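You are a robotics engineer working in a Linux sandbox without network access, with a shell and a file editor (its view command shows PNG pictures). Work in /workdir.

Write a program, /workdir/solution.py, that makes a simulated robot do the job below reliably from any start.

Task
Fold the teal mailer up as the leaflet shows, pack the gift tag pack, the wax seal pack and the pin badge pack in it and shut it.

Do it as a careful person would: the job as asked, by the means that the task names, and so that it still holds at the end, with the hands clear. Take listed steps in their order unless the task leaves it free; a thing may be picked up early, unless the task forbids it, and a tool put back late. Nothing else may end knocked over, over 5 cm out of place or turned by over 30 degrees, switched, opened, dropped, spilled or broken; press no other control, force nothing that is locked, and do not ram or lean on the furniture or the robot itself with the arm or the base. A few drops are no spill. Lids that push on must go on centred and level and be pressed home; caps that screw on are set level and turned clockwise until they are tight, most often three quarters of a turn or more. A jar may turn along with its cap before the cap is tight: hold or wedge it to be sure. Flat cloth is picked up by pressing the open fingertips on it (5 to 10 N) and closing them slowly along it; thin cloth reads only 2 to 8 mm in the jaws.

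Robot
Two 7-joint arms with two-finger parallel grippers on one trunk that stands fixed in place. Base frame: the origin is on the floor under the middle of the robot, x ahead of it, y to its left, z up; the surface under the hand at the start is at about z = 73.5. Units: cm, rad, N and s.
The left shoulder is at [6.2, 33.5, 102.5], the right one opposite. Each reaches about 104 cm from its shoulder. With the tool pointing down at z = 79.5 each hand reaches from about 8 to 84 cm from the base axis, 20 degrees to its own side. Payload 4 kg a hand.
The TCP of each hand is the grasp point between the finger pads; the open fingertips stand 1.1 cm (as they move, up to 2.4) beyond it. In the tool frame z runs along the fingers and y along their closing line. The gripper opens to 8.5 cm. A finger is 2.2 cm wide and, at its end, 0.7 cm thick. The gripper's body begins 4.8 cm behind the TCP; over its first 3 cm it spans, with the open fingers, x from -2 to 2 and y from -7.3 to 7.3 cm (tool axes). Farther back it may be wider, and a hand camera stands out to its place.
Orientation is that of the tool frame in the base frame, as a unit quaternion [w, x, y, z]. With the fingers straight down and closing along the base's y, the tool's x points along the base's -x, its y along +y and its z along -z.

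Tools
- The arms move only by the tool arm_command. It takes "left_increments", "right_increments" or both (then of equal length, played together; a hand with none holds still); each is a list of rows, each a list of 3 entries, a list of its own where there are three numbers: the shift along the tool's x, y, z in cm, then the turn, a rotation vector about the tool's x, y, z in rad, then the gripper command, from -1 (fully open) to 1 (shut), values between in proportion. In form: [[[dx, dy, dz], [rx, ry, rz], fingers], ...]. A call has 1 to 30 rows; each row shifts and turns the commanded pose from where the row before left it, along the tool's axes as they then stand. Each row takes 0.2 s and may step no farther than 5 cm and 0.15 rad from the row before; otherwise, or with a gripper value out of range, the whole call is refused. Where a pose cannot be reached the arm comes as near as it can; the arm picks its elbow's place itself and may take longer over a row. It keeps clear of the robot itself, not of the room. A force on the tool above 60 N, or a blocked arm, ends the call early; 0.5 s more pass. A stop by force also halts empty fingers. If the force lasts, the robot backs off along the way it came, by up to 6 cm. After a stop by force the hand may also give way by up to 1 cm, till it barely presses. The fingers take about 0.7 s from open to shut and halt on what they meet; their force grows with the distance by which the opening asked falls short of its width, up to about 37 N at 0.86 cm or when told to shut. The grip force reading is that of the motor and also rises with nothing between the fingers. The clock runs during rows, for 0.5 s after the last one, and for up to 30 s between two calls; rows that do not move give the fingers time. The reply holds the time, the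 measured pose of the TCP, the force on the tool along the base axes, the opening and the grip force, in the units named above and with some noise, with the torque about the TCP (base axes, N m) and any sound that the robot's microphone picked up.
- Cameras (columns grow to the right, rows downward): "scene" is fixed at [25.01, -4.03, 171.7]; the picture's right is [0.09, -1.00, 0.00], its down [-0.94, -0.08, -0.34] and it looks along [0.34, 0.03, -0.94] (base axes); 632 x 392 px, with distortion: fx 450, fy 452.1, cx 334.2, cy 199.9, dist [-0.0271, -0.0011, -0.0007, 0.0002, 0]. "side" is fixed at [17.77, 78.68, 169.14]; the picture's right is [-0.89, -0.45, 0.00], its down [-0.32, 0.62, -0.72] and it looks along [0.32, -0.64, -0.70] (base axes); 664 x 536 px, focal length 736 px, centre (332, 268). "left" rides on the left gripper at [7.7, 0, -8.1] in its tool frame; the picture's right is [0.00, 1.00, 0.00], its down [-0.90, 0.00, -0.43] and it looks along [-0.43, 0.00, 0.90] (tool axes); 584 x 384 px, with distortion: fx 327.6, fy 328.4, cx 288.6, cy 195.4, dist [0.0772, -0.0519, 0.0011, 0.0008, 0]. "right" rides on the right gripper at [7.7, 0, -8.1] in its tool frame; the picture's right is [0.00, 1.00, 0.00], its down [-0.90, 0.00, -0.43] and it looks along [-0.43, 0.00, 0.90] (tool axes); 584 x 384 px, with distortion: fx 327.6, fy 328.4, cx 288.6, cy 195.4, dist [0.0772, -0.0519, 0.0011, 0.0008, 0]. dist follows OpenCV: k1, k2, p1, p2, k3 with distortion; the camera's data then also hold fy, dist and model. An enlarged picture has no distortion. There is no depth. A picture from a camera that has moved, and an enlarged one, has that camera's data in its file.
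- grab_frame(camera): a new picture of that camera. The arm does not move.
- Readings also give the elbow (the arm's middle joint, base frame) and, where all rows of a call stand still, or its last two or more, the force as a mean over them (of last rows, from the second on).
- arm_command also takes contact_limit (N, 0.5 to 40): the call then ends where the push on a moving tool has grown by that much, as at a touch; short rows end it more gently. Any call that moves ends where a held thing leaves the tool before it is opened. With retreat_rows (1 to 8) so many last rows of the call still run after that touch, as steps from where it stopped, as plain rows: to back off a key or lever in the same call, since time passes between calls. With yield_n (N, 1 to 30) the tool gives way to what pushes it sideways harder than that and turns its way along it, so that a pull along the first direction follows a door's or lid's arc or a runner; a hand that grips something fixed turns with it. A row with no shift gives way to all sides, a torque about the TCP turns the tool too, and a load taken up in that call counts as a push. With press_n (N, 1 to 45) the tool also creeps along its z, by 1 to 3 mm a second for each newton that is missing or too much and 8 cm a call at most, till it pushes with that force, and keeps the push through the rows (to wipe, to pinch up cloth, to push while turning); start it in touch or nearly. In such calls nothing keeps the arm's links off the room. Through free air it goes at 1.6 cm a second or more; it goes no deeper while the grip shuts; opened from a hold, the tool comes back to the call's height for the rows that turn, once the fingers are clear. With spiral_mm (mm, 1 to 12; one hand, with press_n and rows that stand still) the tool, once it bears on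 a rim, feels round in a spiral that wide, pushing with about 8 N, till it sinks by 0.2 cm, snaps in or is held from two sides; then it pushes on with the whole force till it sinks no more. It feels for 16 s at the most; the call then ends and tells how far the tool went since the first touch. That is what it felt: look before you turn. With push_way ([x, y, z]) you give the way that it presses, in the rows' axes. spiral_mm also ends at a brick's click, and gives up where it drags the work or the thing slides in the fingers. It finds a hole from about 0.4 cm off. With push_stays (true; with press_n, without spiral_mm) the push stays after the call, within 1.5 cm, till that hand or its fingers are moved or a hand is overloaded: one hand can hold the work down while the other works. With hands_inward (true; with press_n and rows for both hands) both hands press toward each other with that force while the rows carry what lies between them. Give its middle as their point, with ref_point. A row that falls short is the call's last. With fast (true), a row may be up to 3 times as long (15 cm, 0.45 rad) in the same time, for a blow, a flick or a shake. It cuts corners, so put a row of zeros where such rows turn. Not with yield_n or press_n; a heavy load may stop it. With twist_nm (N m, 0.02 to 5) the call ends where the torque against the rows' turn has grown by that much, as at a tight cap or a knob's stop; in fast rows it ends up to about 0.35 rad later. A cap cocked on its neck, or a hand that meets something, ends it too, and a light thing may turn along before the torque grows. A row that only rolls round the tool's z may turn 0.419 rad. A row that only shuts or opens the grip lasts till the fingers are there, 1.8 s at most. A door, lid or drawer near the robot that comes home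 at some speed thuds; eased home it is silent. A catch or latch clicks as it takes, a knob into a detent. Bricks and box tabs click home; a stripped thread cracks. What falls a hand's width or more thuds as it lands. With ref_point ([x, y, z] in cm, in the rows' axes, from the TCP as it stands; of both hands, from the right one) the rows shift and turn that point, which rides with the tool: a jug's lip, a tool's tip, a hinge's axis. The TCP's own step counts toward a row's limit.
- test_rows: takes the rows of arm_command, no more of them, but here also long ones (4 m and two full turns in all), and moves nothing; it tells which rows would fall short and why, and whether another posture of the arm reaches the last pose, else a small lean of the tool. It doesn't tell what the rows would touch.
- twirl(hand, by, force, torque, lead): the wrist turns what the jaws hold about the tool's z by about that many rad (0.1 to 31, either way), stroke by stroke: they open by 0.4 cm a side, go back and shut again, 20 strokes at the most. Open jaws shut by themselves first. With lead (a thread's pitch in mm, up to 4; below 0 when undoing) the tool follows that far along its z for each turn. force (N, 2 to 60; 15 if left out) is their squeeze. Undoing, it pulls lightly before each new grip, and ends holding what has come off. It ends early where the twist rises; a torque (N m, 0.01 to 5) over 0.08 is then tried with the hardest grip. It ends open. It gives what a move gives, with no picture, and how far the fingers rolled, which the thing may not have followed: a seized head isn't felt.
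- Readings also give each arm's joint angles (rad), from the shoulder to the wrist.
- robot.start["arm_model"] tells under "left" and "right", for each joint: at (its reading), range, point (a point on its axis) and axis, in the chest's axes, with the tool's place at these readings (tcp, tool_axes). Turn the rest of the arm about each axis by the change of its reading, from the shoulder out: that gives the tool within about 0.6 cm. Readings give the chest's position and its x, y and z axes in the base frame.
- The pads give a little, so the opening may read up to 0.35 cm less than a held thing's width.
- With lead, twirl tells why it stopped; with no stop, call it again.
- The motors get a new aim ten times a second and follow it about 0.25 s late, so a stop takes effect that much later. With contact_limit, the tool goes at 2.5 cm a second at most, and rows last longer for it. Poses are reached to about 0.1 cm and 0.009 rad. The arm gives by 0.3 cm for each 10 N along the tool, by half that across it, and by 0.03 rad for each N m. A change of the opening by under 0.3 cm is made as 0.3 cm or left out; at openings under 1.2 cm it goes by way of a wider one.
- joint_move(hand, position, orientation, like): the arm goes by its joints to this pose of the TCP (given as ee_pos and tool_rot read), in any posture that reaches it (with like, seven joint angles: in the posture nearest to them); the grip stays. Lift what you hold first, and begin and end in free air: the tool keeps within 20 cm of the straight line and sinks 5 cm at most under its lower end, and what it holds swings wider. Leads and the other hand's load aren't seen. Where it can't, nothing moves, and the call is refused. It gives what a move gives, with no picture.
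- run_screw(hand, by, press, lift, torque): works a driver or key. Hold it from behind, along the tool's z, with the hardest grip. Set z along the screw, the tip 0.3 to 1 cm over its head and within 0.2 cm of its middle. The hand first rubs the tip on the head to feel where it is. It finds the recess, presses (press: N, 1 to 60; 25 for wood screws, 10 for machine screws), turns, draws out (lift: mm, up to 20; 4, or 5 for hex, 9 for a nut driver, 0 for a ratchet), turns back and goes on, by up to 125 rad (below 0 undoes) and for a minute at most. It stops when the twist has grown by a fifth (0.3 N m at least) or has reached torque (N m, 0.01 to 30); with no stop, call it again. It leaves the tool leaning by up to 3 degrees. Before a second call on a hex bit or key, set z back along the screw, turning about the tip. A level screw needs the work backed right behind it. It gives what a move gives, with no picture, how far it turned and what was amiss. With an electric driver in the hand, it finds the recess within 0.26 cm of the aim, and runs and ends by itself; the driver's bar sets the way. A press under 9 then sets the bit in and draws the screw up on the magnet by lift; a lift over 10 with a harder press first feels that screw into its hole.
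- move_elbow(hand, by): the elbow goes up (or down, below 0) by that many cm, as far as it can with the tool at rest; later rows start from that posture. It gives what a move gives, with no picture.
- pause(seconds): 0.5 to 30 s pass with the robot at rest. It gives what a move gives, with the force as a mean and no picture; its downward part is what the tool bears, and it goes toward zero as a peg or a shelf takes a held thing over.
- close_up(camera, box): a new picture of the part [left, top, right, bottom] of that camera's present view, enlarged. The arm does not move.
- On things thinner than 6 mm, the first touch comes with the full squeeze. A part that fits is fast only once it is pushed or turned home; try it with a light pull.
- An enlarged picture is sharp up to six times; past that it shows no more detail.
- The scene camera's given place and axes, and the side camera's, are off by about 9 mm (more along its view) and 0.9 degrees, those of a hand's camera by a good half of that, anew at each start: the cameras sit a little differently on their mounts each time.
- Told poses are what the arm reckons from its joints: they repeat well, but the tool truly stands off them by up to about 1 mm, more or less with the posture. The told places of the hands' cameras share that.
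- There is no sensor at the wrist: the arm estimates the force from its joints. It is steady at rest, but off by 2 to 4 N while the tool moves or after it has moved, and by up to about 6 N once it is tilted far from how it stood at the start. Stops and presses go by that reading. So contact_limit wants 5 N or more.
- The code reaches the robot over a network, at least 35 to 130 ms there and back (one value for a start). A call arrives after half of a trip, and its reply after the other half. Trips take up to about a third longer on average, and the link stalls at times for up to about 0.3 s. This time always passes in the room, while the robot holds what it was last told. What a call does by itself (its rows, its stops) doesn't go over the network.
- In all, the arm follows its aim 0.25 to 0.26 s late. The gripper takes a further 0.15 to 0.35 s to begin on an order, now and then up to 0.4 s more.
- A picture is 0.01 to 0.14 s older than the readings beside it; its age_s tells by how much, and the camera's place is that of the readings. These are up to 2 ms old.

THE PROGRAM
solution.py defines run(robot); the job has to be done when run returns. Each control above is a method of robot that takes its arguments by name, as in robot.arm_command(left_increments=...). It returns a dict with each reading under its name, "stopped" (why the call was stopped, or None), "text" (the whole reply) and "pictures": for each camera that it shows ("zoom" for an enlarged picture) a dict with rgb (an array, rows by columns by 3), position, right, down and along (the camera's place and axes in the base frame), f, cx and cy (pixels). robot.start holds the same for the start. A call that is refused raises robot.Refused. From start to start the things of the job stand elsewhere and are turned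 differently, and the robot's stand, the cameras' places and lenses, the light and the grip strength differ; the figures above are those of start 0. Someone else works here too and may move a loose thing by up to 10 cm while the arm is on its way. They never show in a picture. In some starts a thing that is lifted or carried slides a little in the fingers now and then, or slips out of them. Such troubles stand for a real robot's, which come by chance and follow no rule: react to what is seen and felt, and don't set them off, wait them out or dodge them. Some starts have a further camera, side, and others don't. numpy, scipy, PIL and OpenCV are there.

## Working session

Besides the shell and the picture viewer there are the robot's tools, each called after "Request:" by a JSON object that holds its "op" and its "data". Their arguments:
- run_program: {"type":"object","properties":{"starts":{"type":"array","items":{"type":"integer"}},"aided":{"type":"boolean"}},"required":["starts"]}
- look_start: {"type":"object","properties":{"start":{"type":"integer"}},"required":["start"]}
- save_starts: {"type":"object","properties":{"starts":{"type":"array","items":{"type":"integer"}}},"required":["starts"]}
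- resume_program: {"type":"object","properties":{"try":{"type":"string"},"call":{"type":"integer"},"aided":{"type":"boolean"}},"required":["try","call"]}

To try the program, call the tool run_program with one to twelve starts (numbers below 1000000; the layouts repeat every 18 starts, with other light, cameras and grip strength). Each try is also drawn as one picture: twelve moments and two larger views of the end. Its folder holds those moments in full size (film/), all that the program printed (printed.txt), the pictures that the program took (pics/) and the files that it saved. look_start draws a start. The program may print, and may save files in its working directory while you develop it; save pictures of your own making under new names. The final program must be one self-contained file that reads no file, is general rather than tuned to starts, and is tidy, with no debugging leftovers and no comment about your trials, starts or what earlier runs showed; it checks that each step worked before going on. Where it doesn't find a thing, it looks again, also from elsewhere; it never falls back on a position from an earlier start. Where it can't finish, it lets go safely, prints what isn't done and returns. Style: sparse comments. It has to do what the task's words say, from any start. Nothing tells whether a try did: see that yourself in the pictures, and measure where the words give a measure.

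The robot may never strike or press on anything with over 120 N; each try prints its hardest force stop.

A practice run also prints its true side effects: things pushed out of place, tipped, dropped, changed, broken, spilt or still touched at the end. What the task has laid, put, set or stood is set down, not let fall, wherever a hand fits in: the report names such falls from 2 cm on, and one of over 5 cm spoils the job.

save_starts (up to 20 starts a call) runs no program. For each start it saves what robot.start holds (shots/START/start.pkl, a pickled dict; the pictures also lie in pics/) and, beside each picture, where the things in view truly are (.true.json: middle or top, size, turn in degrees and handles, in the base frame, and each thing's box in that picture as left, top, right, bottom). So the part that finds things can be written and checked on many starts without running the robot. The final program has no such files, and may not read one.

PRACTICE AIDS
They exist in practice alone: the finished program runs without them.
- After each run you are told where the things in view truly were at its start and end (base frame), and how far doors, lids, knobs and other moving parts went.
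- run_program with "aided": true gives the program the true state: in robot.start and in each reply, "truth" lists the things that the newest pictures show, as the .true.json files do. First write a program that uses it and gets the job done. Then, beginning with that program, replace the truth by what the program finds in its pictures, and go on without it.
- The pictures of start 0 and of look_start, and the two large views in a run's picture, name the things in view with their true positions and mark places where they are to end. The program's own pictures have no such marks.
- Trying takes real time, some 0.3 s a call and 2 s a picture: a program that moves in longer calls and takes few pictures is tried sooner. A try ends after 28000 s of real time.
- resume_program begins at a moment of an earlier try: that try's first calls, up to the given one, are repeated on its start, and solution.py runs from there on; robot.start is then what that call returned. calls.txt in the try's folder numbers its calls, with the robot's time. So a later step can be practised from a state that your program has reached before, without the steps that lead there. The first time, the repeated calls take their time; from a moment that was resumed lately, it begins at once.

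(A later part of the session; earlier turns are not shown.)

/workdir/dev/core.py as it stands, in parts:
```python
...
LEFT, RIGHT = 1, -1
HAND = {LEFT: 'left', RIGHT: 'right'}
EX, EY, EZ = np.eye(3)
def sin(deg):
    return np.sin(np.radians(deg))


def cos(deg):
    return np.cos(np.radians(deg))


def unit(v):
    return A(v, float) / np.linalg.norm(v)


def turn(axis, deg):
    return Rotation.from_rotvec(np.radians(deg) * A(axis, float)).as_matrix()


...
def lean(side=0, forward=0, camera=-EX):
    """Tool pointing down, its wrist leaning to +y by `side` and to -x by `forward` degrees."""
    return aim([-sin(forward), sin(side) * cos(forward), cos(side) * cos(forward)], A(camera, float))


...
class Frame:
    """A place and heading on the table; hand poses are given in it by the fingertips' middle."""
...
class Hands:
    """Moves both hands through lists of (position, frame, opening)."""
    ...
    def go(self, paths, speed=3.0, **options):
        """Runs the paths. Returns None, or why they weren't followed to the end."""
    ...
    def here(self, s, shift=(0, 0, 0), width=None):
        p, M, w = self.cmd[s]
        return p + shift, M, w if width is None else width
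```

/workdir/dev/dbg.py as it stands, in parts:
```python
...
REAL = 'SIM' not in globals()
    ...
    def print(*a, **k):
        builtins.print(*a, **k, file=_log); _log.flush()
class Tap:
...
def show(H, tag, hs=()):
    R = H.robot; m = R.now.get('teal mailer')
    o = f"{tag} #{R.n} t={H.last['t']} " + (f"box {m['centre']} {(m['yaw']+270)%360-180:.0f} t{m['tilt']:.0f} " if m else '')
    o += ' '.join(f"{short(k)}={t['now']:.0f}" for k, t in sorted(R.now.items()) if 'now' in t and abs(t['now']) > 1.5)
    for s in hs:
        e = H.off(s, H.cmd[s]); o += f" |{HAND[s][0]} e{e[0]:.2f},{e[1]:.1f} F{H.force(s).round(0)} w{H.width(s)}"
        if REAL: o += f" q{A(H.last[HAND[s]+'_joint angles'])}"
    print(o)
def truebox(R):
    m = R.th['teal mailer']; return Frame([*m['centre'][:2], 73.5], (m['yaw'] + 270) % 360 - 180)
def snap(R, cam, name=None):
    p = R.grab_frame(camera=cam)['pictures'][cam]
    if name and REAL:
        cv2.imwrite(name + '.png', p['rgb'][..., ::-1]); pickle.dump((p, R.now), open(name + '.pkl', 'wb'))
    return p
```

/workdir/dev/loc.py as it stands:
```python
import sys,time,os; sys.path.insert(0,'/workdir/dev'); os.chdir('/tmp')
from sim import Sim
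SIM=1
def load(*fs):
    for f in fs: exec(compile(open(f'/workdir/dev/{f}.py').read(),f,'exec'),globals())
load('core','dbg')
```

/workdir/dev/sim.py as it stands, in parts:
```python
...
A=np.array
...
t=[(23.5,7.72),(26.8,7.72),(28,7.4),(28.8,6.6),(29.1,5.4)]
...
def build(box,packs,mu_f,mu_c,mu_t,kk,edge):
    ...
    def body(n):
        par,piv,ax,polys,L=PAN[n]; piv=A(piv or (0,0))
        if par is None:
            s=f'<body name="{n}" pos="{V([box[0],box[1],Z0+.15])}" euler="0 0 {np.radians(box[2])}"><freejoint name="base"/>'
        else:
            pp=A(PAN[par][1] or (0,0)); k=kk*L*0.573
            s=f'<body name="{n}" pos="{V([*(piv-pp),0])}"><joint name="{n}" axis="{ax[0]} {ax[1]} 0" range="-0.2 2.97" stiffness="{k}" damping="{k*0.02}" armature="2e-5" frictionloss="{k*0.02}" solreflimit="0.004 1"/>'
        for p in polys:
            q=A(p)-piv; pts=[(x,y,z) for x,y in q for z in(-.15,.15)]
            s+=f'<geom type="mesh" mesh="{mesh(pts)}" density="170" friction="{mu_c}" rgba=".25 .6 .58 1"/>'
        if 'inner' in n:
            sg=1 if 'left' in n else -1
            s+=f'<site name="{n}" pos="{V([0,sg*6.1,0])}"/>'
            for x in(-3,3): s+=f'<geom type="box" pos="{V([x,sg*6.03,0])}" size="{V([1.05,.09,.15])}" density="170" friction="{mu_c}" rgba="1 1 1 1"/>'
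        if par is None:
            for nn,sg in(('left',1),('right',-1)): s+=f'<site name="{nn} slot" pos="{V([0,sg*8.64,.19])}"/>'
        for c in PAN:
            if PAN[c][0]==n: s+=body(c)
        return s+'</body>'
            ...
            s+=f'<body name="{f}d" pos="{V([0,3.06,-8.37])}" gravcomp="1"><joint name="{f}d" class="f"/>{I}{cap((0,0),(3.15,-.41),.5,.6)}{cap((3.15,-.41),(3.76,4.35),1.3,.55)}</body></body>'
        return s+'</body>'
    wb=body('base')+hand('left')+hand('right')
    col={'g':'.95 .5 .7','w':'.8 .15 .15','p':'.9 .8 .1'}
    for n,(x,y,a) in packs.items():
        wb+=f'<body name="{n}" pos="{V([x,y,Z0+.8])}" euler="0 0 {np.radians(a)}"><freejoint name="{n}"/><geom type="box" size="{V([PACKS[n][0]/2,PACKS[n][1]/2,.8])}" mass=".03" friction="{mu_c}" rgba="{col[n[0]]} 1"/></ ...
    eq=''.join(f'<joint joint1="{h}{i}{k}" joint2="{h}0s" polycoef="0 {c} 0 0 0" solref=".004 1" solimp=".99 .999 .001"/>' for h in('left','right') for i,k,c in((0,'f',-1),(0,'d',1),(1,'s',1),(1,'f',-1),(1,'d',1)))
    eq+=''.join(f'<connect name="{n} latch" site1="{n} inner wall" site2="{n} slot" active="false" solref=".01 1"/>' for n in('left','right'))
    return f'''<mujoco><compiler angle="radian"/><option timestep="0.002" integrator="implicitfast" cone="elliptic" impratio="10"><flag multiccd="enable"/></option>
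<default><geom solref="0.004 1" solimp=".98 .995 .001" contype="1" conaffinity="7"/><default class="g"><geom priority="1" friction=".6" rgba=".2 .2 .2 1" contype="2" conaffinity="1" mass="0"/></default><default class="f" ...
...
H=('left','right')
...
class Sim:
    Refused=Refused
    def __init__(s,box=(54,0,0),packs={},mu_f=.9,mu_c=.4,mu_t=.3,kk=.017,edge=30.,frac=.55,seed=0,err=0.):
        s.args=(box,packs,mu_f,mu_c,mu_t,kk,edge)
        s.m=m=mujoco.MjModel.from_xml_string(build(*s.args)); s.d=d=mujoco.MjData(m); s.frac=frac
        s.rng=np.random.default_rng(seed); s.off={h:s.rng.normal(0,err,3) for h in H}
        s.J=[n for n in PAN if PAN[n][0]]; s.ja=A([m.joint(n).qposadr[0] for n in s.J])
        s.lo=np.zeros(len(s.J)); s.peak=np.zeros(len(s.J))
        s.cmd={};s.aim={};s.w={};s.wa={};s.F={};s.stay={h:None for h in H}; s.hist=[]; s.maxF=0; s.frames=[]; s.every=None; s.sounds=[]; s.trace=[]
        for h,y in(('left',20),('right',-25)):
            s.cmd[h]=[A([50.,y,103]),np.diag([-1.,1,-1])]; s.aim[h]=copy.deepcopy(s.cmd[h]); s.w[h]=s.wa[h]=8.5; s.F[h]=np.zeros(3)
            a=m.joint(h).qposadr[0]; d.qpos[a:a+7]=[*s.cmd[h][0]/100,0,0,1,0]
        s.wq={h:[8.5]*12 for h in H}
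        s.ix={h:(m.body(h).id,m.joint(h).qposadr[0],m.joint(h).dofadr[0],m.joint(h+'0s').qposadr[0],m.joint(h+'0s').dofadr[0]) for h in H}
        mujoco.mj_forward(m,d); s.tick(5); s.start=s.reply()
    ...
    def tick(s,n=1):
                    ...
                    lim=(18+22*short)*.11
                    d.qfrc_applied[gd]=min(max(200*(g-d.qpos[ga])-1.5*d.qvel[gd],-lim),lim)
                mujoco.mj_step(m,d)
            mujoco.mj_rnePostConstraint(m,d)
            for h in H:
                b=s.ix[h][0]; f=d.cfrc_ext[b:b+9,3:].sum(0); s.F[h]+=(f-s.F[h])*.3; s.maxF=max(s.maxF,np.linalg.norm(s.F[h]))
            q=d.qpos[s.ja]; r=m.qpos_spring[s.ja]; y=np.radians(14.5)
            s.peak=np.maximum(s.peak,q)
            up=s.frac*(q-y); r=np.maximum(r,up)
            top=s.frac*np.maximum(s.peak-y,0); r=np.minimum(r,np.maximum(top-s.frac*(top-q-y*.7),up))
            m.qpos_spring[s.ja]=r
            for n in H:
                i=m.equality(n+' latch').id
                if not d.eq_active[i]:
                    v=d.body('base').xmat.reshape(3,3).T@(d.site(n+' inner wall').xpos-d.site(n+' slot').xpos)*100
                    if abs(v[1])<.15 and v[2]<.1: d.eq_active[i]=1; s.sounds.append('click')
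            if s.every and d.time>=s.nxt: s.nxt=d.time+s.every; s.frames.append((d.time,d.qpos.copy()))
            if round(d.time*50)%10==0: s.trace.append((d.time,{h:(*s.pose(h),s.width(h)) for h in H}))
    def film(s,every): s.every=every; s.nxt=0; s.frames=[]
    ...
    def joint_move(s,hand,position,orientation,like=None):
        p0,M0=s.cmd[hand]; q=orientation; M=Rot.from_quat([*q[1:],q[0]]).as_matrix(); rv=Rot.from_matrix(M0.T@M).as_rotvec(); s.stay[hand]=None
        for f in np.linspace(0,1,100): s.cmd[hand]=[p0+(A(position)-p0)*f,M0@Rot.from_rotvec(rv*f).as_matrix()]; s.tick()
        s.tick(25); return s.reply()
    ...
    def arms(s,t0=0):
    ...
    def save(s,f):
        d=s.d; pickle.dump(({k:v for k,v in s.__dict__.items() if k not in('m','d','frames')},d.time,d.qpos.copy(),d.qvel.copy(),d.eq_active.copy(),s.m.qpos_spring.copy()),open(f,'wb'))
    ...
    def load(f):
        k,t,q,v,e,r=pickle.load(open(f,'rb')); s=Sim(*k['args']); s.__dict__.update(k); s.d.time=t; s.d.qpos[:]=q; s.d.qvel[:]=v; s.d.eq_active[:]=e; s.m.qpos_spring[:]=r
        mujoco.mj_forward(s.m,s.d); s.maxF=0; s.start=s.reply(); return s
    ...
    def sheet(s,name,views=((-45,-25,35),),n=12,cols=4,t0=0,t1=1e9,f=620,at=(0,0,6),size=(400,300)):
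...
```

View /workdir/v/m0.png

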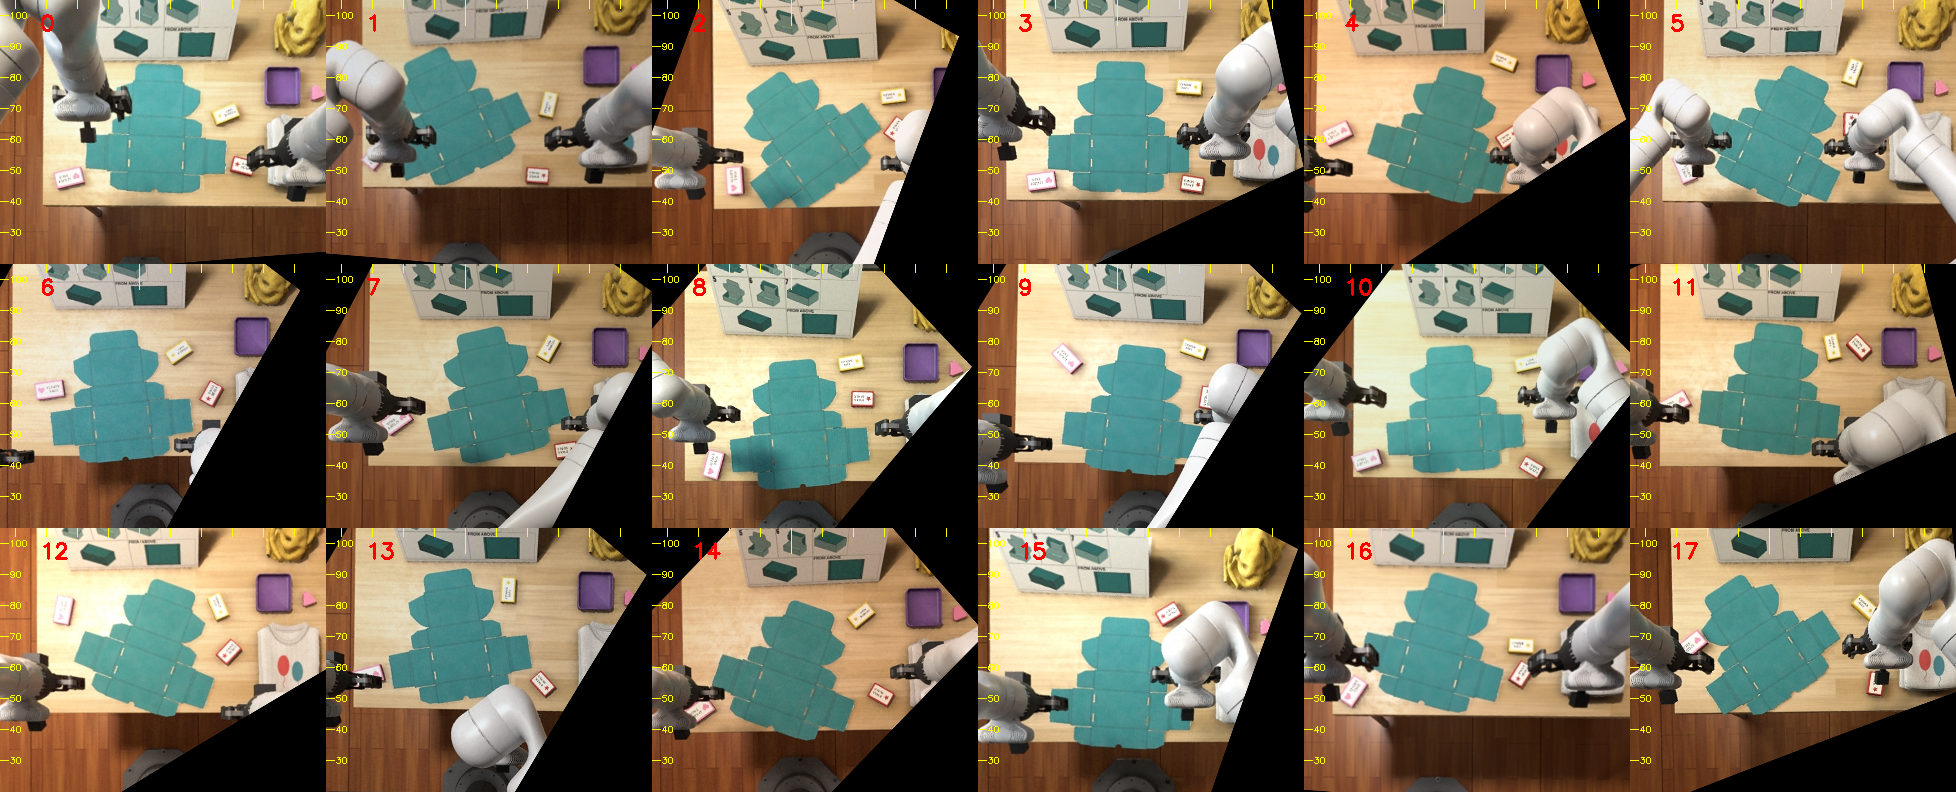

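```bash
cd /workdir
python - <<'EOF'
s=open('dev/sim.py').read()
s=s.replace('range="-0.2 2.97"','range="-2.0 2.97"').replace('impratio="10"','impratio="10" noslip_iterations="4"').replace("mu_f=.9","mu_f=1.")
s=s.replace("""up=s.frac*(q-y); r=np.maximum(r,up)
            top=s.frac*np.maximum(s.peak-y,0); r=np.minimum(r,np.maximum(top-s.frac*(top-q-y*.7),up))""",
"""s.lo=np.minimum(s.lo,q); up=s.frac*(q-y); r=np.where(q-r>y,np.maximum(r,np.minimum(up,q-y)),r)
            top=s.frac*np.maximum(s.peak-y,0); r=np.where(r-q>y,np.minimum(r,np.maximum(top-s.frac*(top-q-y),q+y)),r)""")
s=s.replace("frac=.55","frac=.58")
open('dev/sim.py','w').write(s)
EOF
cat > dev/f1.py <<'EOF'
BACK, FRONT = 1, -1
HALF_X, HALF_Y, EAR_Y = 5.9, 9.33, 9.0


def flank(s, deg):
    return lean(s * deg, 0, [0, -s, 1])


def on_wall(k, angle, h, y, out=0.0):
    """The point `h` up the front or back wall and `out` off its outer face."""
    return A([k * (HALF_X + h * cos(angle) + out * sin(angle)), y, 0.15 + h * sin(angle) - out * cos(angle)])


def press(H, s, force, way=-EZ, rows=3, stay=True):
    H.go({s: [H.here(s)] * rows}, press_n=force, push_stays=stay, push_way=(H.cmd[s][1].T @ unit(way)).tolist())


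def hold_side(H, B, s, tilt=0):
    M = flank(s, 40)
    path = [B([HALF_X + 3.75 - 9.05 * cos(a), s * 17.6, 9.05 * sin(a) + 1.0], M, 7.5) for a in np.linspace(tilt + 12, 0, 4)]
    H.go({s: path})
    press(H, s, 35)


def ramp(B, y, edge, up):
    """Pose of a shut hand that carries a card's edge `up` above its fingertips."""
    M = lean(0, 25)
    return B(A([edge[0], y, edge[2]]) + M @ A([1.1, 0, up]), M)


def lift_base(H, B):
    M = lean(20, 0, EX)
    H.go({LEFT: [B([6, 10, 20], lean(10, 0, -EY)), B([10.8, 6, 12], M)], RIGHT: [ramp(B, 0, [-16, 0, 14], 0)]}, 4.5)
    H.go({LEFT: [B([10.8, 6, 3], M), B([10.8, 6, 0.7], M)]}, 4)
    press(H, LEFT, 25)
    arc = [ramp(B, 1, [HALF_X - (18.5 - b * b / 7000) * cos(b), 0, 18.3 * sin(b)], 3.0) for b in range(-8, 89, 8)]
    H.go({RIGHT: [ramp(B, 1, [-16, 0, -2.4], 3.0)] + arc}); show(H, 'up', HAND)
    H.go({RIGHT: arc[-2:4:-2] + [ramp(B, -2, [-16, 0, 9], 3.0), ramp(B, -8, [-15, 0, 20], 3.0)]}, 4); show(H, 'down', HAND)
    H.go({LEFT: [H.here(LEFT, [0, 0, 1.5]), B([11, 14, 16], lean(30, 0, [1, -.3, 0])), B([11, 22, 14], flank(LEFT, 60), 8.5)],
          RIGHT: [H.here(RIGHT), B([-6, -16, 18], lean(-20, 0, [-.3, 1, 0]), 3), B([1.6, -17.6, 11], flank(RIGHT, 40), 7.5)]}, 4.5); show(H, 'air', HAND)


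P1 = ((28, 11, 19, 2.6), (28, 11, 11.5, 2.6), (42, 10, 10.5, 1.4), (55, 8, 8.8, 1), (70, 6.2, 7.6, .6), (85, 5.2, 7.2, .3),
      (100, 4.9, 7.2, .4), (115, 5, 7.2, .6), (130, 5.1, 7.2, .8), (140, 5.2, 7.2, .9))


def back_wall(H, B):
    M = flank(LEFT, 66)
    W = [B(on_wall(BACK, *a) - 4.25 * EX, M, 8.5) for a in P1]
    H.go({LEFT: W[:2]}); show(H, 'under', [LEFT])
    H.go({LEFT: W[2:]}); show(H, 'over', HAND)
    press(H, LEFT, 45, B.M @ [-0.15, 0, -1], 8, False); show(H, 'hard', HAND)
    H.go({LEFT: W[-2:4:-1] + [B(on_wall(BACK, 75, 5, 7.5, 2) - 4.25 * EX, M, 8.5)]}); show(H, 'rest', HAND)


def front_wall(H, B, s):
    y = s * 4.5
    arc = [ramp(B, y, on_wall(FRONT, a, 6.7, 0, 0.15), 3.0) for a in (-22, 0, 15, 30, 45, 60)]
    arc += [ramp(B, y, on_wall(FRONT, a, h, 0, 0.15), 0) for a, h in ((75, 4.2), (90, 4.4), (105, 4.6), (122, 4.9), (138, 5.3))]
    H.go({s: [B([-8, s * 16, 13], lean(s * 25, 10, [-.5, -s, 0])), ramp(B, y, [-16, 0, 9], 3.0)]}, 4.5)
    H.go({s: [ramp(B, y, [-16, 0, -2.4], 3.0)] + arc}); show(H, 'over', HAND)
    press(H, s, 45, B.M @ [0.15, 0, -1], 8, False); show(H, 'hard', HAND)
    H.go({s: arc[-2:5:-1] + [ramp(B, y, [-11, 0, 5], 0), ramp(B, s * 8, [-12, 0, 10], 0)]}); show(H, 'rest', HAND)
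EOF
cat > dev/e.py <<'EOF'
def hinge_frame(R):
    snap(R,'scene'); t=R.th; p=A(t['back wall']['pivot']); yaw=truebox(R).yaw
    return Frame([p[0]-5.9*cos(yaw),p[1]-5.9*sin(yaw),73.5],yaw)
def run(robot):
    R = Tap(robot); H = Hands(R); B = truebox(R)
    lift_base(H, B); B=hinge_frame(R); hold_side(H,B,RIGHT,27); show(H,'held',HAND)
    if not REAL: robot.save('/tmp/a.pkl')
    back_wall(H, B)
    H.go({LEFT:[B([4,18,8],flank(LEFT,60),8.5),B([0,20,14],flank(LEFT,45),3)]},4)
    front_wall(H,B,LEFT)
EOF
cat > dev/t3.py <<'EOF'
exec(open('/workdir/dev/loc.py').read()); load('f1','e')
s=Sim((49,-4,0),edge=41.5); s.film(.1); run(s); print(s.arms(),s.maxF); s.save('/tmp/b.pkl')
s.sheet('/workdir/v/a.png',n=16,cols=4,t0=22,t1=33,views=((35,45,12),),at=(8,6,6),f=600,size=(300,210))
EOF
time python dev/t3.py | cut -c1-200
```

```text
up #4 t=12.7 box [54.7, -4.2, 79.5] 1 t84 bw=84 fw=26 lfe=-36 |l e0.10,0.3 F[ 6. -0. 25.] w0 |r e0.11,0.1 F[-4. -2.  0.] w0
down #5 t=15.9 box [50.2, -4.3, 76.9] 2 t33 bw=33 fw=12 lfe=-13 low=2 |l e0.04,0.1 F[-0.  0. 25.] w0 |r e0.06,0.0 F[-0. -0. -0.] w0
air #6 t=21.1 box [50.0, -4.3, 76.6] 2 t30 bw=32 fw=12 lfe=-13 lid=-4 |l e0.00,0.0 F[-0.  0.  0.] w8.5 |r e0.00,0.0 F[-0. -0. -0.] w7.5
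held #9 t=23.9 box [49.0, -4.4, 73.7] 2 t0 bw=33 fw=12 lfe=-2 lid=-4 |l e0.01,0.1 F[-0.  0.  0.] w8.5 |r e0.00,0.0 F[-0.  7. 37.] w7.53
under #10 t=25.8 box [49.0, -4.5, 73.7] 2 t0 bw=33 fw=12 lfe=-2 lid=-4 |l e0.05,0.1 F[-0.  0.  0.] w8.5
over #11 t=28.4 box [48.5, -4.6, 73.7] 3 t1 bw=130 fw=12 lfe=-6 llw=-2 riw=2 rwt=-2 |l e0.20,0.4 F[5. 5. 2.] w8.51 |r e0.22,1.0 F[-3. -3. 35.] w7.54
hard #12 t=30.6 box [48.1, -4.6, 73.6] 5 t0 bw=143 fw=12 lbe=-7 lfe=-13 llw=-3 rbe=-18 |l e0.00,0.0 F[-1. -1. 44.] w8.53 |r e0.20,0.3 F[-0. -2. 36.] w7.53
rest #13 t=32.2 box [48.0, -4.5, 73.7] 5 t0 bw=82 fw=12 lbe=-30 lfe=-13 llw=9 lid=13 rbe=-2 |l e0.00,0.0 F[-0.  0.  1.] w8.5 |r e0.18,0.2 F[-0. -2. 35.] w7.54
over #16 t=41.3 box [52.1, -5.4, 75.8] -7 t9 bw=72 fw=88 lbe=-8 lfe=-13 llw=4 low=-2 rbe=-2 row=2 rwt=6 |l e0.30,0.4 F[-10.  12.   2.] w0 |r e0.35,1.7 F[ 8. -7. 34.] w7.54
hard #17 t=43.5 box [52.7, -5.5, 73.7] -9 t0 bw=71 fw=76 lbe=-9 lfe=-12 llw=4 rbe=-2 riw=2 rwt=-2 |l e0.00,0.0 F[-9.  8. 27.] w0 |r e0.34,1.1 F[ 8. -7. 35.] w7.54
rest #18 t=46.1 box [52.5, -5.4, 73.7] -9 t0 bw=72 fw=45 lbe=-9 lfe=-7 llw=4 rbe=-2 riw=2 rwt=-2 |l e0.00,0.0 F[-0.  0. -0.] w0 |r e0.21,0.3 F[ 3. -2. 35.] w7.54
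l: short 0.0@28.0 q6min -0.00 q7max 2.81 q4max 2.26; r: short 0.0@10.4 q6min 0.31 q7max 2.47 q4max 2.34; arm gap 16.5@12.8 50.38854243903119
real	0m9.476s
user	0m9.519s
sys	0m0.069s
```

View /workdir/v/a.png

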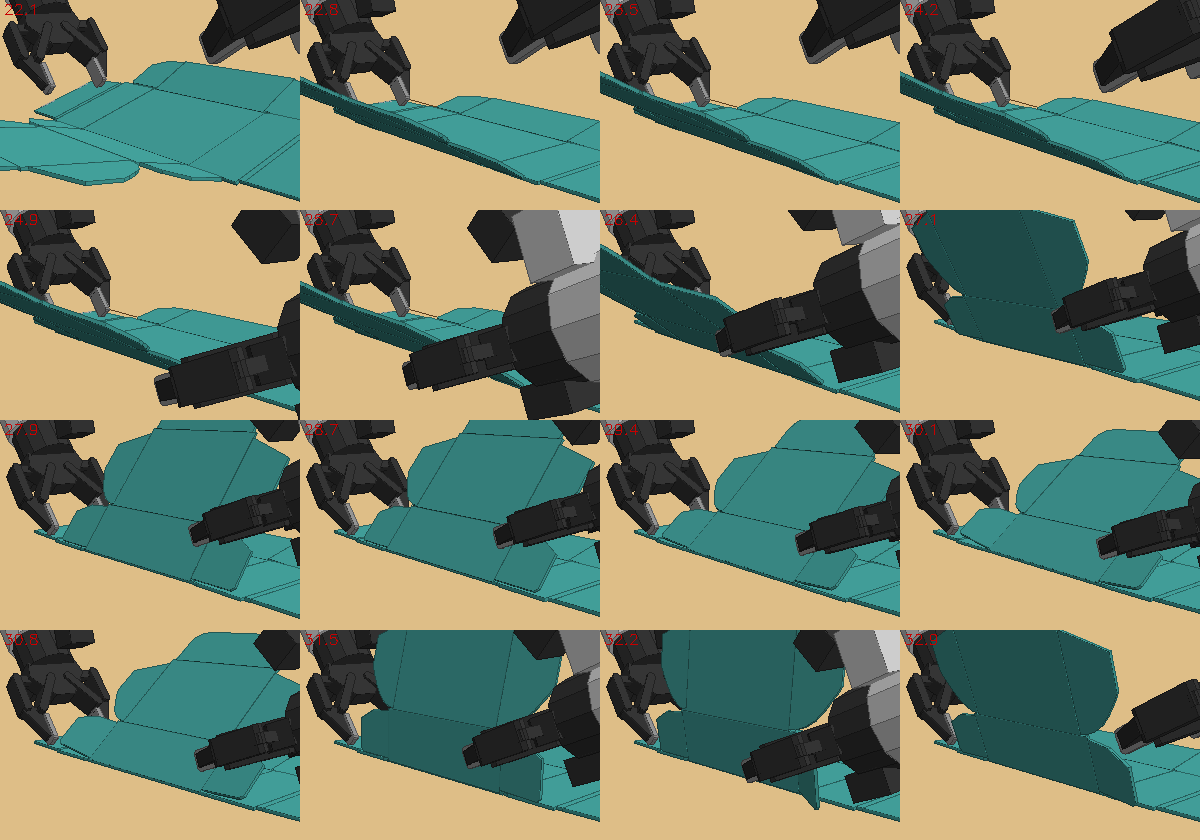

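```bash
cd /workdir; python - <<'EOF'
s=open('dev/f1.py').read()
s=s.replace("""    M = lean(20, 0, EX)
    H.go({LEFT: [B([6, 10, 20], lean(10, 0, -EY)), B([10.8, 6, 12], M)], RIGHT: [ramp(B, 0, [-16, 0, 14], 0)]}, 4.5)
    H.go({LEFT: [B([10.8, 6, 3], M), B([10.8, 6, 0.7], M)]}, 4)
""","""    M = flank(LEFT, 55)
    H.go({LEFT: [B([8, 10, 18], lean(20, 0, [-.5, -1, 0])), B([11, 6.5, 10], M)], RIGHT: [ramp(B, 0, [-16, 0, 14], 0)]}, 4.5)
    H.go({LEFT: [B([11, 6.5, 3], M), B([11, 6.5, 1.2], M)]}, 4)
""")
s=s.replace("""[H.here(LEFT, [0, 0, 1.5]), B([11, 14, 16], lean(30, 0, [1, -.3, 0])), B([11, 22, 14], flank(LEFT, 60), 8.5)]""","""[H.here(LEFT, [0, 0, 1.5]), B([12, 14, 8], M), B([12, 21, 9], flank(LEFT, 66), 8.5)]""")
s=s.replace("W[-2:4:-1] + [B(on_wall(BACK, 75, 5, 7.5, 2) - 4.25 * EX, M, 8.5)]","W[-2:5:-1] + [B([6.5, 7.5, 5], M, 8.5), B([6.5, 16, 6], M, 8.5)]")
s=s.replace("y = s * 4.5\n","y = -s * 5.5\n").replace("B([-8, s * 16, 13], lean(s * 25, 10, [-.5, -s, 0]))","B([-9, s * 12, 14], lean(s * 25, 10, [-.5, -s, 0]))").replace("ramp(B, s * 8, [-12, 0, 10], 0)","ramp(B, y, [-12, 0, 10], 0)")
s+='''

def flap_path(B, s, k, hinge, M):
    """Sweeps the flap that is hinged upright at `hinge` toward the box's middle and pinches it flat."""
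    def at(u, v, width):
        corner = A(hinge) + [-k * (u - width / 2), s * v, 0]
        return B(corner + [0, s * 1.1 * abs(M[1, 0]), 0], M, width)

    path = [at(-6.0, 7, 1.5), at(-5.5, 2.0, 1.5), at(-2.0, 2.6, 1.5)]
    path += [at(3.3 * sin(a) - 0.3, 3.3 * cos(a), max(3.3 * sin(a) + 2.2, 2.5)) for a in (15, 40, 65, 90, 112)]
    path += [at(2.6, -2.6, 4.4), at(1.9, -3.6, 2.6)] + [at(0.65, -3.6, 0.9)] * 3
    away = [at(3.0, -3.6, 5)] * 2 + [at(4.2, -1, 6.5), at(4.6, 2.5, 6.5)]
    return path, away


def ear(H, B, s, k):
    M = flank(s, 66 if k == BACK else 28)
    path, away = flap_path(B, s, k, [k * 6.15, s * EAR_Y, 3.0 if k == BACK else 2.4], M)
    p, _, w = path[0]
    H.go({s: [(p + [0, 0, 5], M, w)]}, 4.5)
    H.go({s: path}); show(H, 'pinched', HAND)
    H.go({s: away + [(away[-1][0] + B.M @ [0, s * 3, 5], M, 6.5)]}); show(H, 'ear', HAND)
'''
open('dev/f1.py','w').write(s)
EOF
cat > dev/e.py <<'EOF'
def hinge_frame(R):
    snap(R,'scene'); t=R.th; p=A(t['back wall']['pivot']); yaw=truebox(R).yaw
    return Frame([p[0]-5.9*cos(yaw),p[1]-5.9*sin(yaw),73.5],yaw)
def fix(R,n,a):
    if not REAL: s=R.r; s.m.qpos_spring[s.m.joint(n).qposadr[0]]=np.radians(a); s.peak[s.J.index(n)]=np.radians(a/.58+14.5); s.tick(20)
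def run(robot):
    R = Tap(robot); H = Hands(R); B = truebox(R)
    lift_base(H, B); B=hinge_frame(R); hold_side(H,B,RIGHT,27); show(H,'held',HAND)
    back_wall(H, B); fix(R,'back wall',83); B=hinge_frame(R)
    ear(H,B,LEFT,BACK); B=hinge_frame(R)
    front_wall(H,B,LEFT); fix(R,'front wall',83); B=hinge_frame(R)
    H.go({LEFT:[B([-11,8,13],lean(15,10,[-1,-1,0]))]},4.5)
    ear(H,B,LEFT,FRONT); B=hinge_frame(R)
    H.go({LEFT:[B([0,17.6,6],flank(LEFT,40),7.5)]},4); hold_side(H,B,LEFT)
    H.go({RIGHT:[H.here(RIGHT,[0,0,3]),B([8,-20,9],flank(RIGHT,60),3)]},4)
    ear(H,B,RIGHT,BACK); B=hinge_frame(R)
    H.go({RIGHT:[B([-6,-20,10],flank(RIGHT,45),3)]},4.5)
    ear(H,B,RIGHT,FRONT)
EOF
cat > dev/t3.py <<'EOF'
exec(open('/workdir/dev/loc.py').read()); load('f1','e')
s=Sim((49,-4,0),edge=41.5); s.film(.1); run(s); print(s.arms(),s.maxF); s.save('/tmp/b.pkl')
s.sheet('/workdir/v/a.png',n=20,cols=5,t0=32,t1=64,views=((-25,25,45),),at=(0,6,4),f=600,size=(260,210))
EOF
time python dev/t3.py | cut -c1-200
```

```text
up #4 t=10.7 box [54.2, -3.9, 79.6] -1 t83 bw=83 fw=35 low=-5 |l e0.06,0.5 F[ 2. -1. 25.] w0 |r e0.08,0.1 F[-2.  1.  0.] w0
down #5 t=13.9 box [49.8, -3.8, 76.8] -1 t32 bw=32 fw=12 low=3 |l e0.08,0.2 F[-1. -0. 25.] w0 |r e0.06,0.0 F[-0.  0.  0.] w0
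air #6 t=17.7 box [49.6, -3.8, 76.6] -1 t29 bw=32 fw=12 lid=-4 |l e0.00,0.0 F[-0.  0.  0.] w8.5 |r e0.00,0.0 F[-0.  0.  0.] w7.5
held #9 t=20.5 box [48.8, -3.8, 73.7] -1 t0 bw=32 fw=12 lid=-4 |l e0.03,0.1 F[-0.  0.  0.] w8.5 |r e0.00,0.0 F[ 0.  7. 37.] w7.53
under #10 t=22.0 box [48.8, -3.9, 73.7] -1 t0 bw=32 fw=12 lid=-4 |l e0.07,0.1 F[-0.  0.  0.] w8.5
over #11 t=24.6 box [48.2, -4.0, 73.7] 1 t0 bw=129 fw=12 llw=-3 riw=2 rwt=-2 |l e0.19,0.4 F[5. 4. 1.] w8.51 |r e0.20,0.9 F[-3. -2. 35.] w7.54
hard #12 t=26.8 box [47.7, -3.9, 73.7] 3 t0 bw=143 fw=12 lbe=-6 llw=-2 rbe=-17 |l e0.00,0.0 F[ 2.  0. 47.] w8.54 |r e0.20,0.3 F[-0. -2. 35.] w7.54
rest #13 t=29.0 box [47.6, -3.9, 73.7] 3 t0 bw=71 fw=12 lbe=-9 llw=4 lid=-2 |l e0.00,0.0 F[ 0. -0.  0.] w8.5 |r e0.17,0.2 F[-0. -1. 35.] w7.54
pinched #16 t=34.5 box [47.6, -3.9, 73.7] 3 t0 bw=86 fw=12 lbe=170 llw=45 lid=-13 |l e0.69,0.8 F[ 1. 14. 17.] w0.93 |r e0.17,0.2 F[-0. -1. 35.] w7.54
ear #17 t=36.7 box [47.6, -3.9, 73.7] 3 t0 bw=82 fw=12 lbe=91 llw=24 |l e0.04,0.0 F[-0.  0.  0.] w6.5 |r e0.16,0.2 F[ 0. -1. 35.] w7.54
over #20 t=44.3 box [47.9, -3.8, 73.7] 2 t0 bw=82 fw=133 lbe=91 lfe=-3 llw=24 rfe=-2 |l e0.19,0.3 F[-7. -1. -0.] w0 |r e0.12,0.6 F[ 3.  1. 35.] w7.54
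hard #21 t=46.5 box [47.9, -3.9, 73.7] 2 t0 bw=82 fw=166 lbe=91 lfe=-90 llw=24 rfe=-88 |l e0.00,0.0 F[11.  0. 41.] w0 |r e0.13,0.2 F[ 2.  1. 35.] w7.54
rest #22 t=48.8 box [47.9, -3.9, 73.7] 2 t0 bw=82 fw=90 lbe=91 lfe=-44 llw=24 rbe=-2 rfe=-43 |l e0.00,0.0 F[-0.  0.  0.] w0 |r e0.13,0.2 F[ 1.  0. 35.] w7.54
pinched #26 t=57.0 box [52.2, -5.7, 73.7] -11 t0 bw=83 fw=101 lbe=90 lfe=-115 llw=24 rbe=-2 rfe=-43 |l e0.51,0.5 F[-3. 17.  5.] w0.89 |r e0.53,0.8 F[  2. -16.  35.] w7.57
ear #27 t=59.2 box [53.6, -5.7, 73.7] -16 t0 bw=82 fw=84 lbe=91 lfe=-59 llw=24 rbe=-2 rfe=-43 |l e0.04,0.0 F[-0.  0. -0.] w6.5 |r e0.21,0.7 F[ 5. -2. 35.] w7.54
pinched #34 t=70.0 box [53.6, -5.6, 73.7] -16 t0 bw=85 fw=84 lbe=91 lfe=-59 llw=24 lid=33 rbe=170 rfe=-43 rlw=-44 |l e0.17,0.2 F[-0.  0. 33.] w7.54 |r e0.56,0.9 F[ -4. -11.  18.] w0.93
ear #35 t=72.2 box [53.6, -5.6, 73.7] -16 t0 bw=84 fw=84 lbe=91 lfe=-59 llw=24 lid=26 rbe=91 rfe=-43 rlw=-22 |l e0.17,0.2 F[ 0.  0. 35.] w7.54 |r e0.04,0.2 F[-0. -0.  0.] w6.5
pinched #39 t=78.6 box [53.7, -5.6, 73.9] -15 t2 bw=85 fw=86 lbe=91 lfe=-61 liw=3 llw=24 low=-6 lid=26 rbe=91 rfe=171 rlw=-21 |l e0.20,1.0 F[-4.  2. 35.] w7.54 |r e0.19,0.8 F[ 7. -1.  0.] w0.97
ear #40 t=80.7 box [53.8, -5.6, 73.7] -15 t0 bw=85 fw=84 lbe=91 lfe=-61 llw=24 lid=27 rbe=91 rfe=91 rlw=-21 |l e0.17,0.3 F[-2.  1. 35.] w7.54 |r e0.04,0.2 F[ 0. -0.  0.] w6.5
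l: short 0.0@24.4 q6min 0.00 q7max 2.75 q4max 2.37; r: short 0.0@78.6 q6min -0.14 q7max 2.64 q4max 2.42; arm gap 19.9@46.6 54.610382448033114
real	0m17.037s
user	0m17.088s
sys	0m0.068s
```

View /workdir/v/a.png

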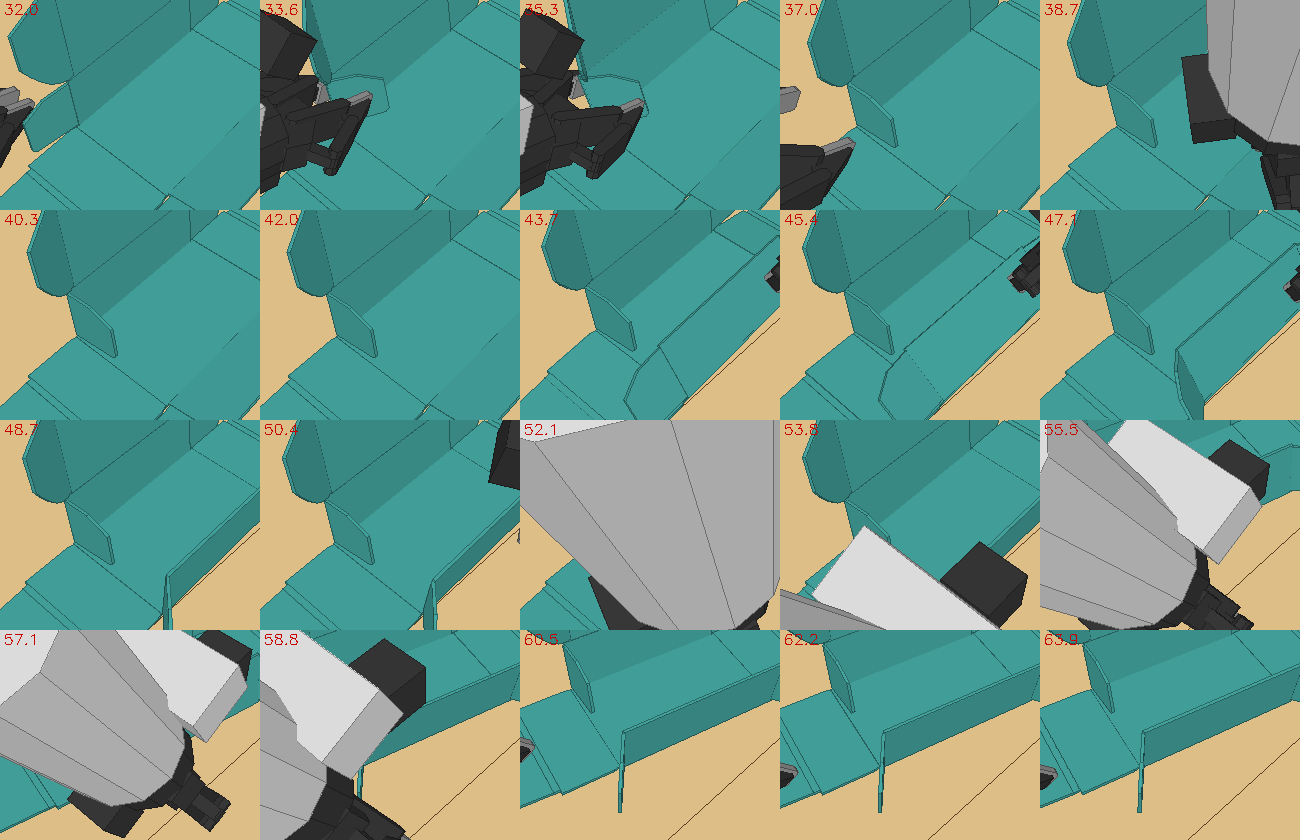

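```bash
cd /workdir; python - <<'EOF'
s=open('dev/f1.py').read()
s=s[:s.index("def flap_path")]+'''def flap_poses(B, s, k, hinge, M):
    """Poses for folding a flap that is hinged upright at `hinge` toward the box's middle.

    The working fingertip stands `u` inside the flap's wall and `v` beyond the hinge;
    the other finger keeps `gap` outside the wall."""
    across = M[:, 1] * np.sign(M[0, 1]) * k

    def at(u, v, gap=None):
        tip = A(hinge) + [-k * u, s * (v + 1.1 * abs(M[1, 0])), 0]
        width = 1.3 if gap is None else (u + 0.15 + gap) * abs(across[0]) + max(-v, 0) * abs(across[1])
        return B(tip + across * width / 2, M, width)

    fold = [at(3.3 * sin(a) - 0.3, 3.3 * cos(a), 2.0) for a in (15, 40, 65, 90, 112)]
    fold += [at(2.6, -2.6, 1.5), at(1.9, -3.5, 0.5)] + [at(0.65, -3.5, 0.1)] * 3
    away = [at(2.8, -3.5, 1.5)] * 2 + [at(4.0, -1, 2.0), at(4.4, 2.5, 2.0)]
    return at, fold, away


def ear(H, B, s, k):
    if k == BACK:
        M = turn(EZ, s * 16) @ flank(s, 66)
        at, fold, away = flap_poses(B, s, k, [6.2, s * EAR_Y, 3.0], M)
        start = [at(-7, 7), at(-7, 1), at(-5.5, 1.2), at(-2.4, 2.8)]
    else:
        M = flank(s, 25)
        at, fold, away = flap_poses(B, s, k, [-6.15, s * EAR_Y, 2.4], M)
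        start = [at(-4.6, -4), at(-4.4, -1.5), at(-3.9, 0.8), at(-2.4, 2.6)]
    H.go({s: [(start[0][0] + [0, 0, 6], M, 1.3)]}, 4.5)
    H.go({s: start + fold}); show(H, 'pinched', HAND)
    H.go({s: away + [(away[-1][0] + B.M @ [0, s * 3, 6], M, 5)]}); show(H, 'ear', HAND)
'''
open('dev/f1.py','w').write(s)
EOF
time python dev/t3.py | tail -13| cut -c1-200
```

```text
rest #13 t=29.0 box [47.6, -3.9, 73.7] 3 t0 bw=71 fw=12 lbe=-9 llw=4 lid=-2 |l e0.00,0.0 F[ 0. -0.  0.] w8.5 |r e0.17,0.2 F[-0. -1. 35.] w7.54
pinched #16 t=34.7 box [47.6, -3.9, 73.7] 3 t0 bw=84 fw=12 lbe=170 llw=6 rbe=-2 |l e0.20,0.2 F[-1.  4.  1.] w1.85 |r e0.16,0.2 F[ 0. -1. 35.] w7.54
ear #17 t=37.1 box [47.6, -3.9, 73.7] 3 t0 bw=81 fw=12 lbe=91 llw=7 rbe=-2 |l e0.04,0.0 F[-0.  0.  0.] w5.0 |r e0.15,0.2 F[ 0. -0. 35.] w7.54
over #20 t=44.9 box [47.9, -3.8, 73.7] 2 t0 bw=82 fw=133 lbe=91 lfe=-3 llw=7 rbe=-2 rfe=-2 |l e0.19,0.3 F[-8. -1. -0.] w0 |r e0.12,0.6 F[ 3.  2. 35.] w7.54
hard #21 t=47.1 box [47.9, -3.9, 73.6] 2 t0 bw=82 fw=167 lbe=91 lfe=-90 llw=7 rbe=-2 rfe=-88 |l e0.00,0.0 F[10.  0. 41.] w0 |r e0.13,0.2 F[ 3.  1. 36.] w7.54
rest #22 t=49.4 box [47.9, -3.9, 73.7] 2 t0 bw=82 fw=89 lbe=91 lfe=-44 llw=7 rbe=-2 rfe=-43 |l e0.00,0.0 F[-0.  0.  0.] w0 |r e0.13,0.2 F[ 1.  0. 35.] w7.54
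pinched #26 t=57.2 box [47.8, -3.9, 73.7] 2 t0 bw=82 fw=88 lbe=91 lfe=170 llw=7 rbe=-2 rfe=-43 |l e0.06,0.3 F[ 3.  0. -0.] w0.93 |r e0.15,0.3 F[-0. -0. 35.] w7.54
ear #27 t=59.6 box [47.8, -3.9, 73.7] 2 t0 bw=82 fw=82 lbe=91 lfe=91 llw=7 rbe=-2 rfe=-43 |l e0.03,0.0 F[ 0.  0. -0.] w5.0 |r e0.15,0.2 F[-0. -0. 35.] w7.54
pinched #34 t=69.8 box [47.8, -3.7, 73.7] 2 t0 bw=83 fw=83 lbe=91 lfe=91 llw=7 rbe=169 rfe=-43 |l e0.15,0.2 F[ 0. -0. 35.] w7.54 |r e0.17,0.2 F[-0. -4.  1.] w1.84
ear #35 t=72.2 box [47.8, -3.7, 73.7] 2 t0 bw=81 fw=83 lbe=91 lfe=91 llw=7 rbe=90 rfe=-43 |l e0.16,0.2 F[ 0.  0. 35.] w7.54 |r e0.05,0.1 F[-0. -0. -0.] w5.0
pinched #39 t=78.6 box [47.7, -3.7, 73.7] 2 t0 bw=82 fw=88 lbe=91 lfe=91 llw=7 rbe=90 rfe=170 |l e0.16,0.3 F[-0.  0. 35.] w7.54 |r e0.12,0.3 F[ 3. -1. -0.] w0.93
ear #40 t=80.9 box [47.7, -3.7, 73.7] 2 t0 bw=82 fw=82 lbe=91 lfe=91 llw=7 rbe=90 rfe=91 |l e0.15,0.2 F[-0. -0. 35.] w7.54 |r e0.04,0.1 F[ 0. -0.  0.] w5.0
l: short 0.0@32.0 q6min -0.15 q7max 2.75 q4max 2.28; r: short 0.0@68.2 q6min 0.23 q7max 2.65 q4max 2.34; arm gap 20.0@47.0 54.610382448033114
real	0m15.791s
user	0m15.921s
sys	0m0.040s
```

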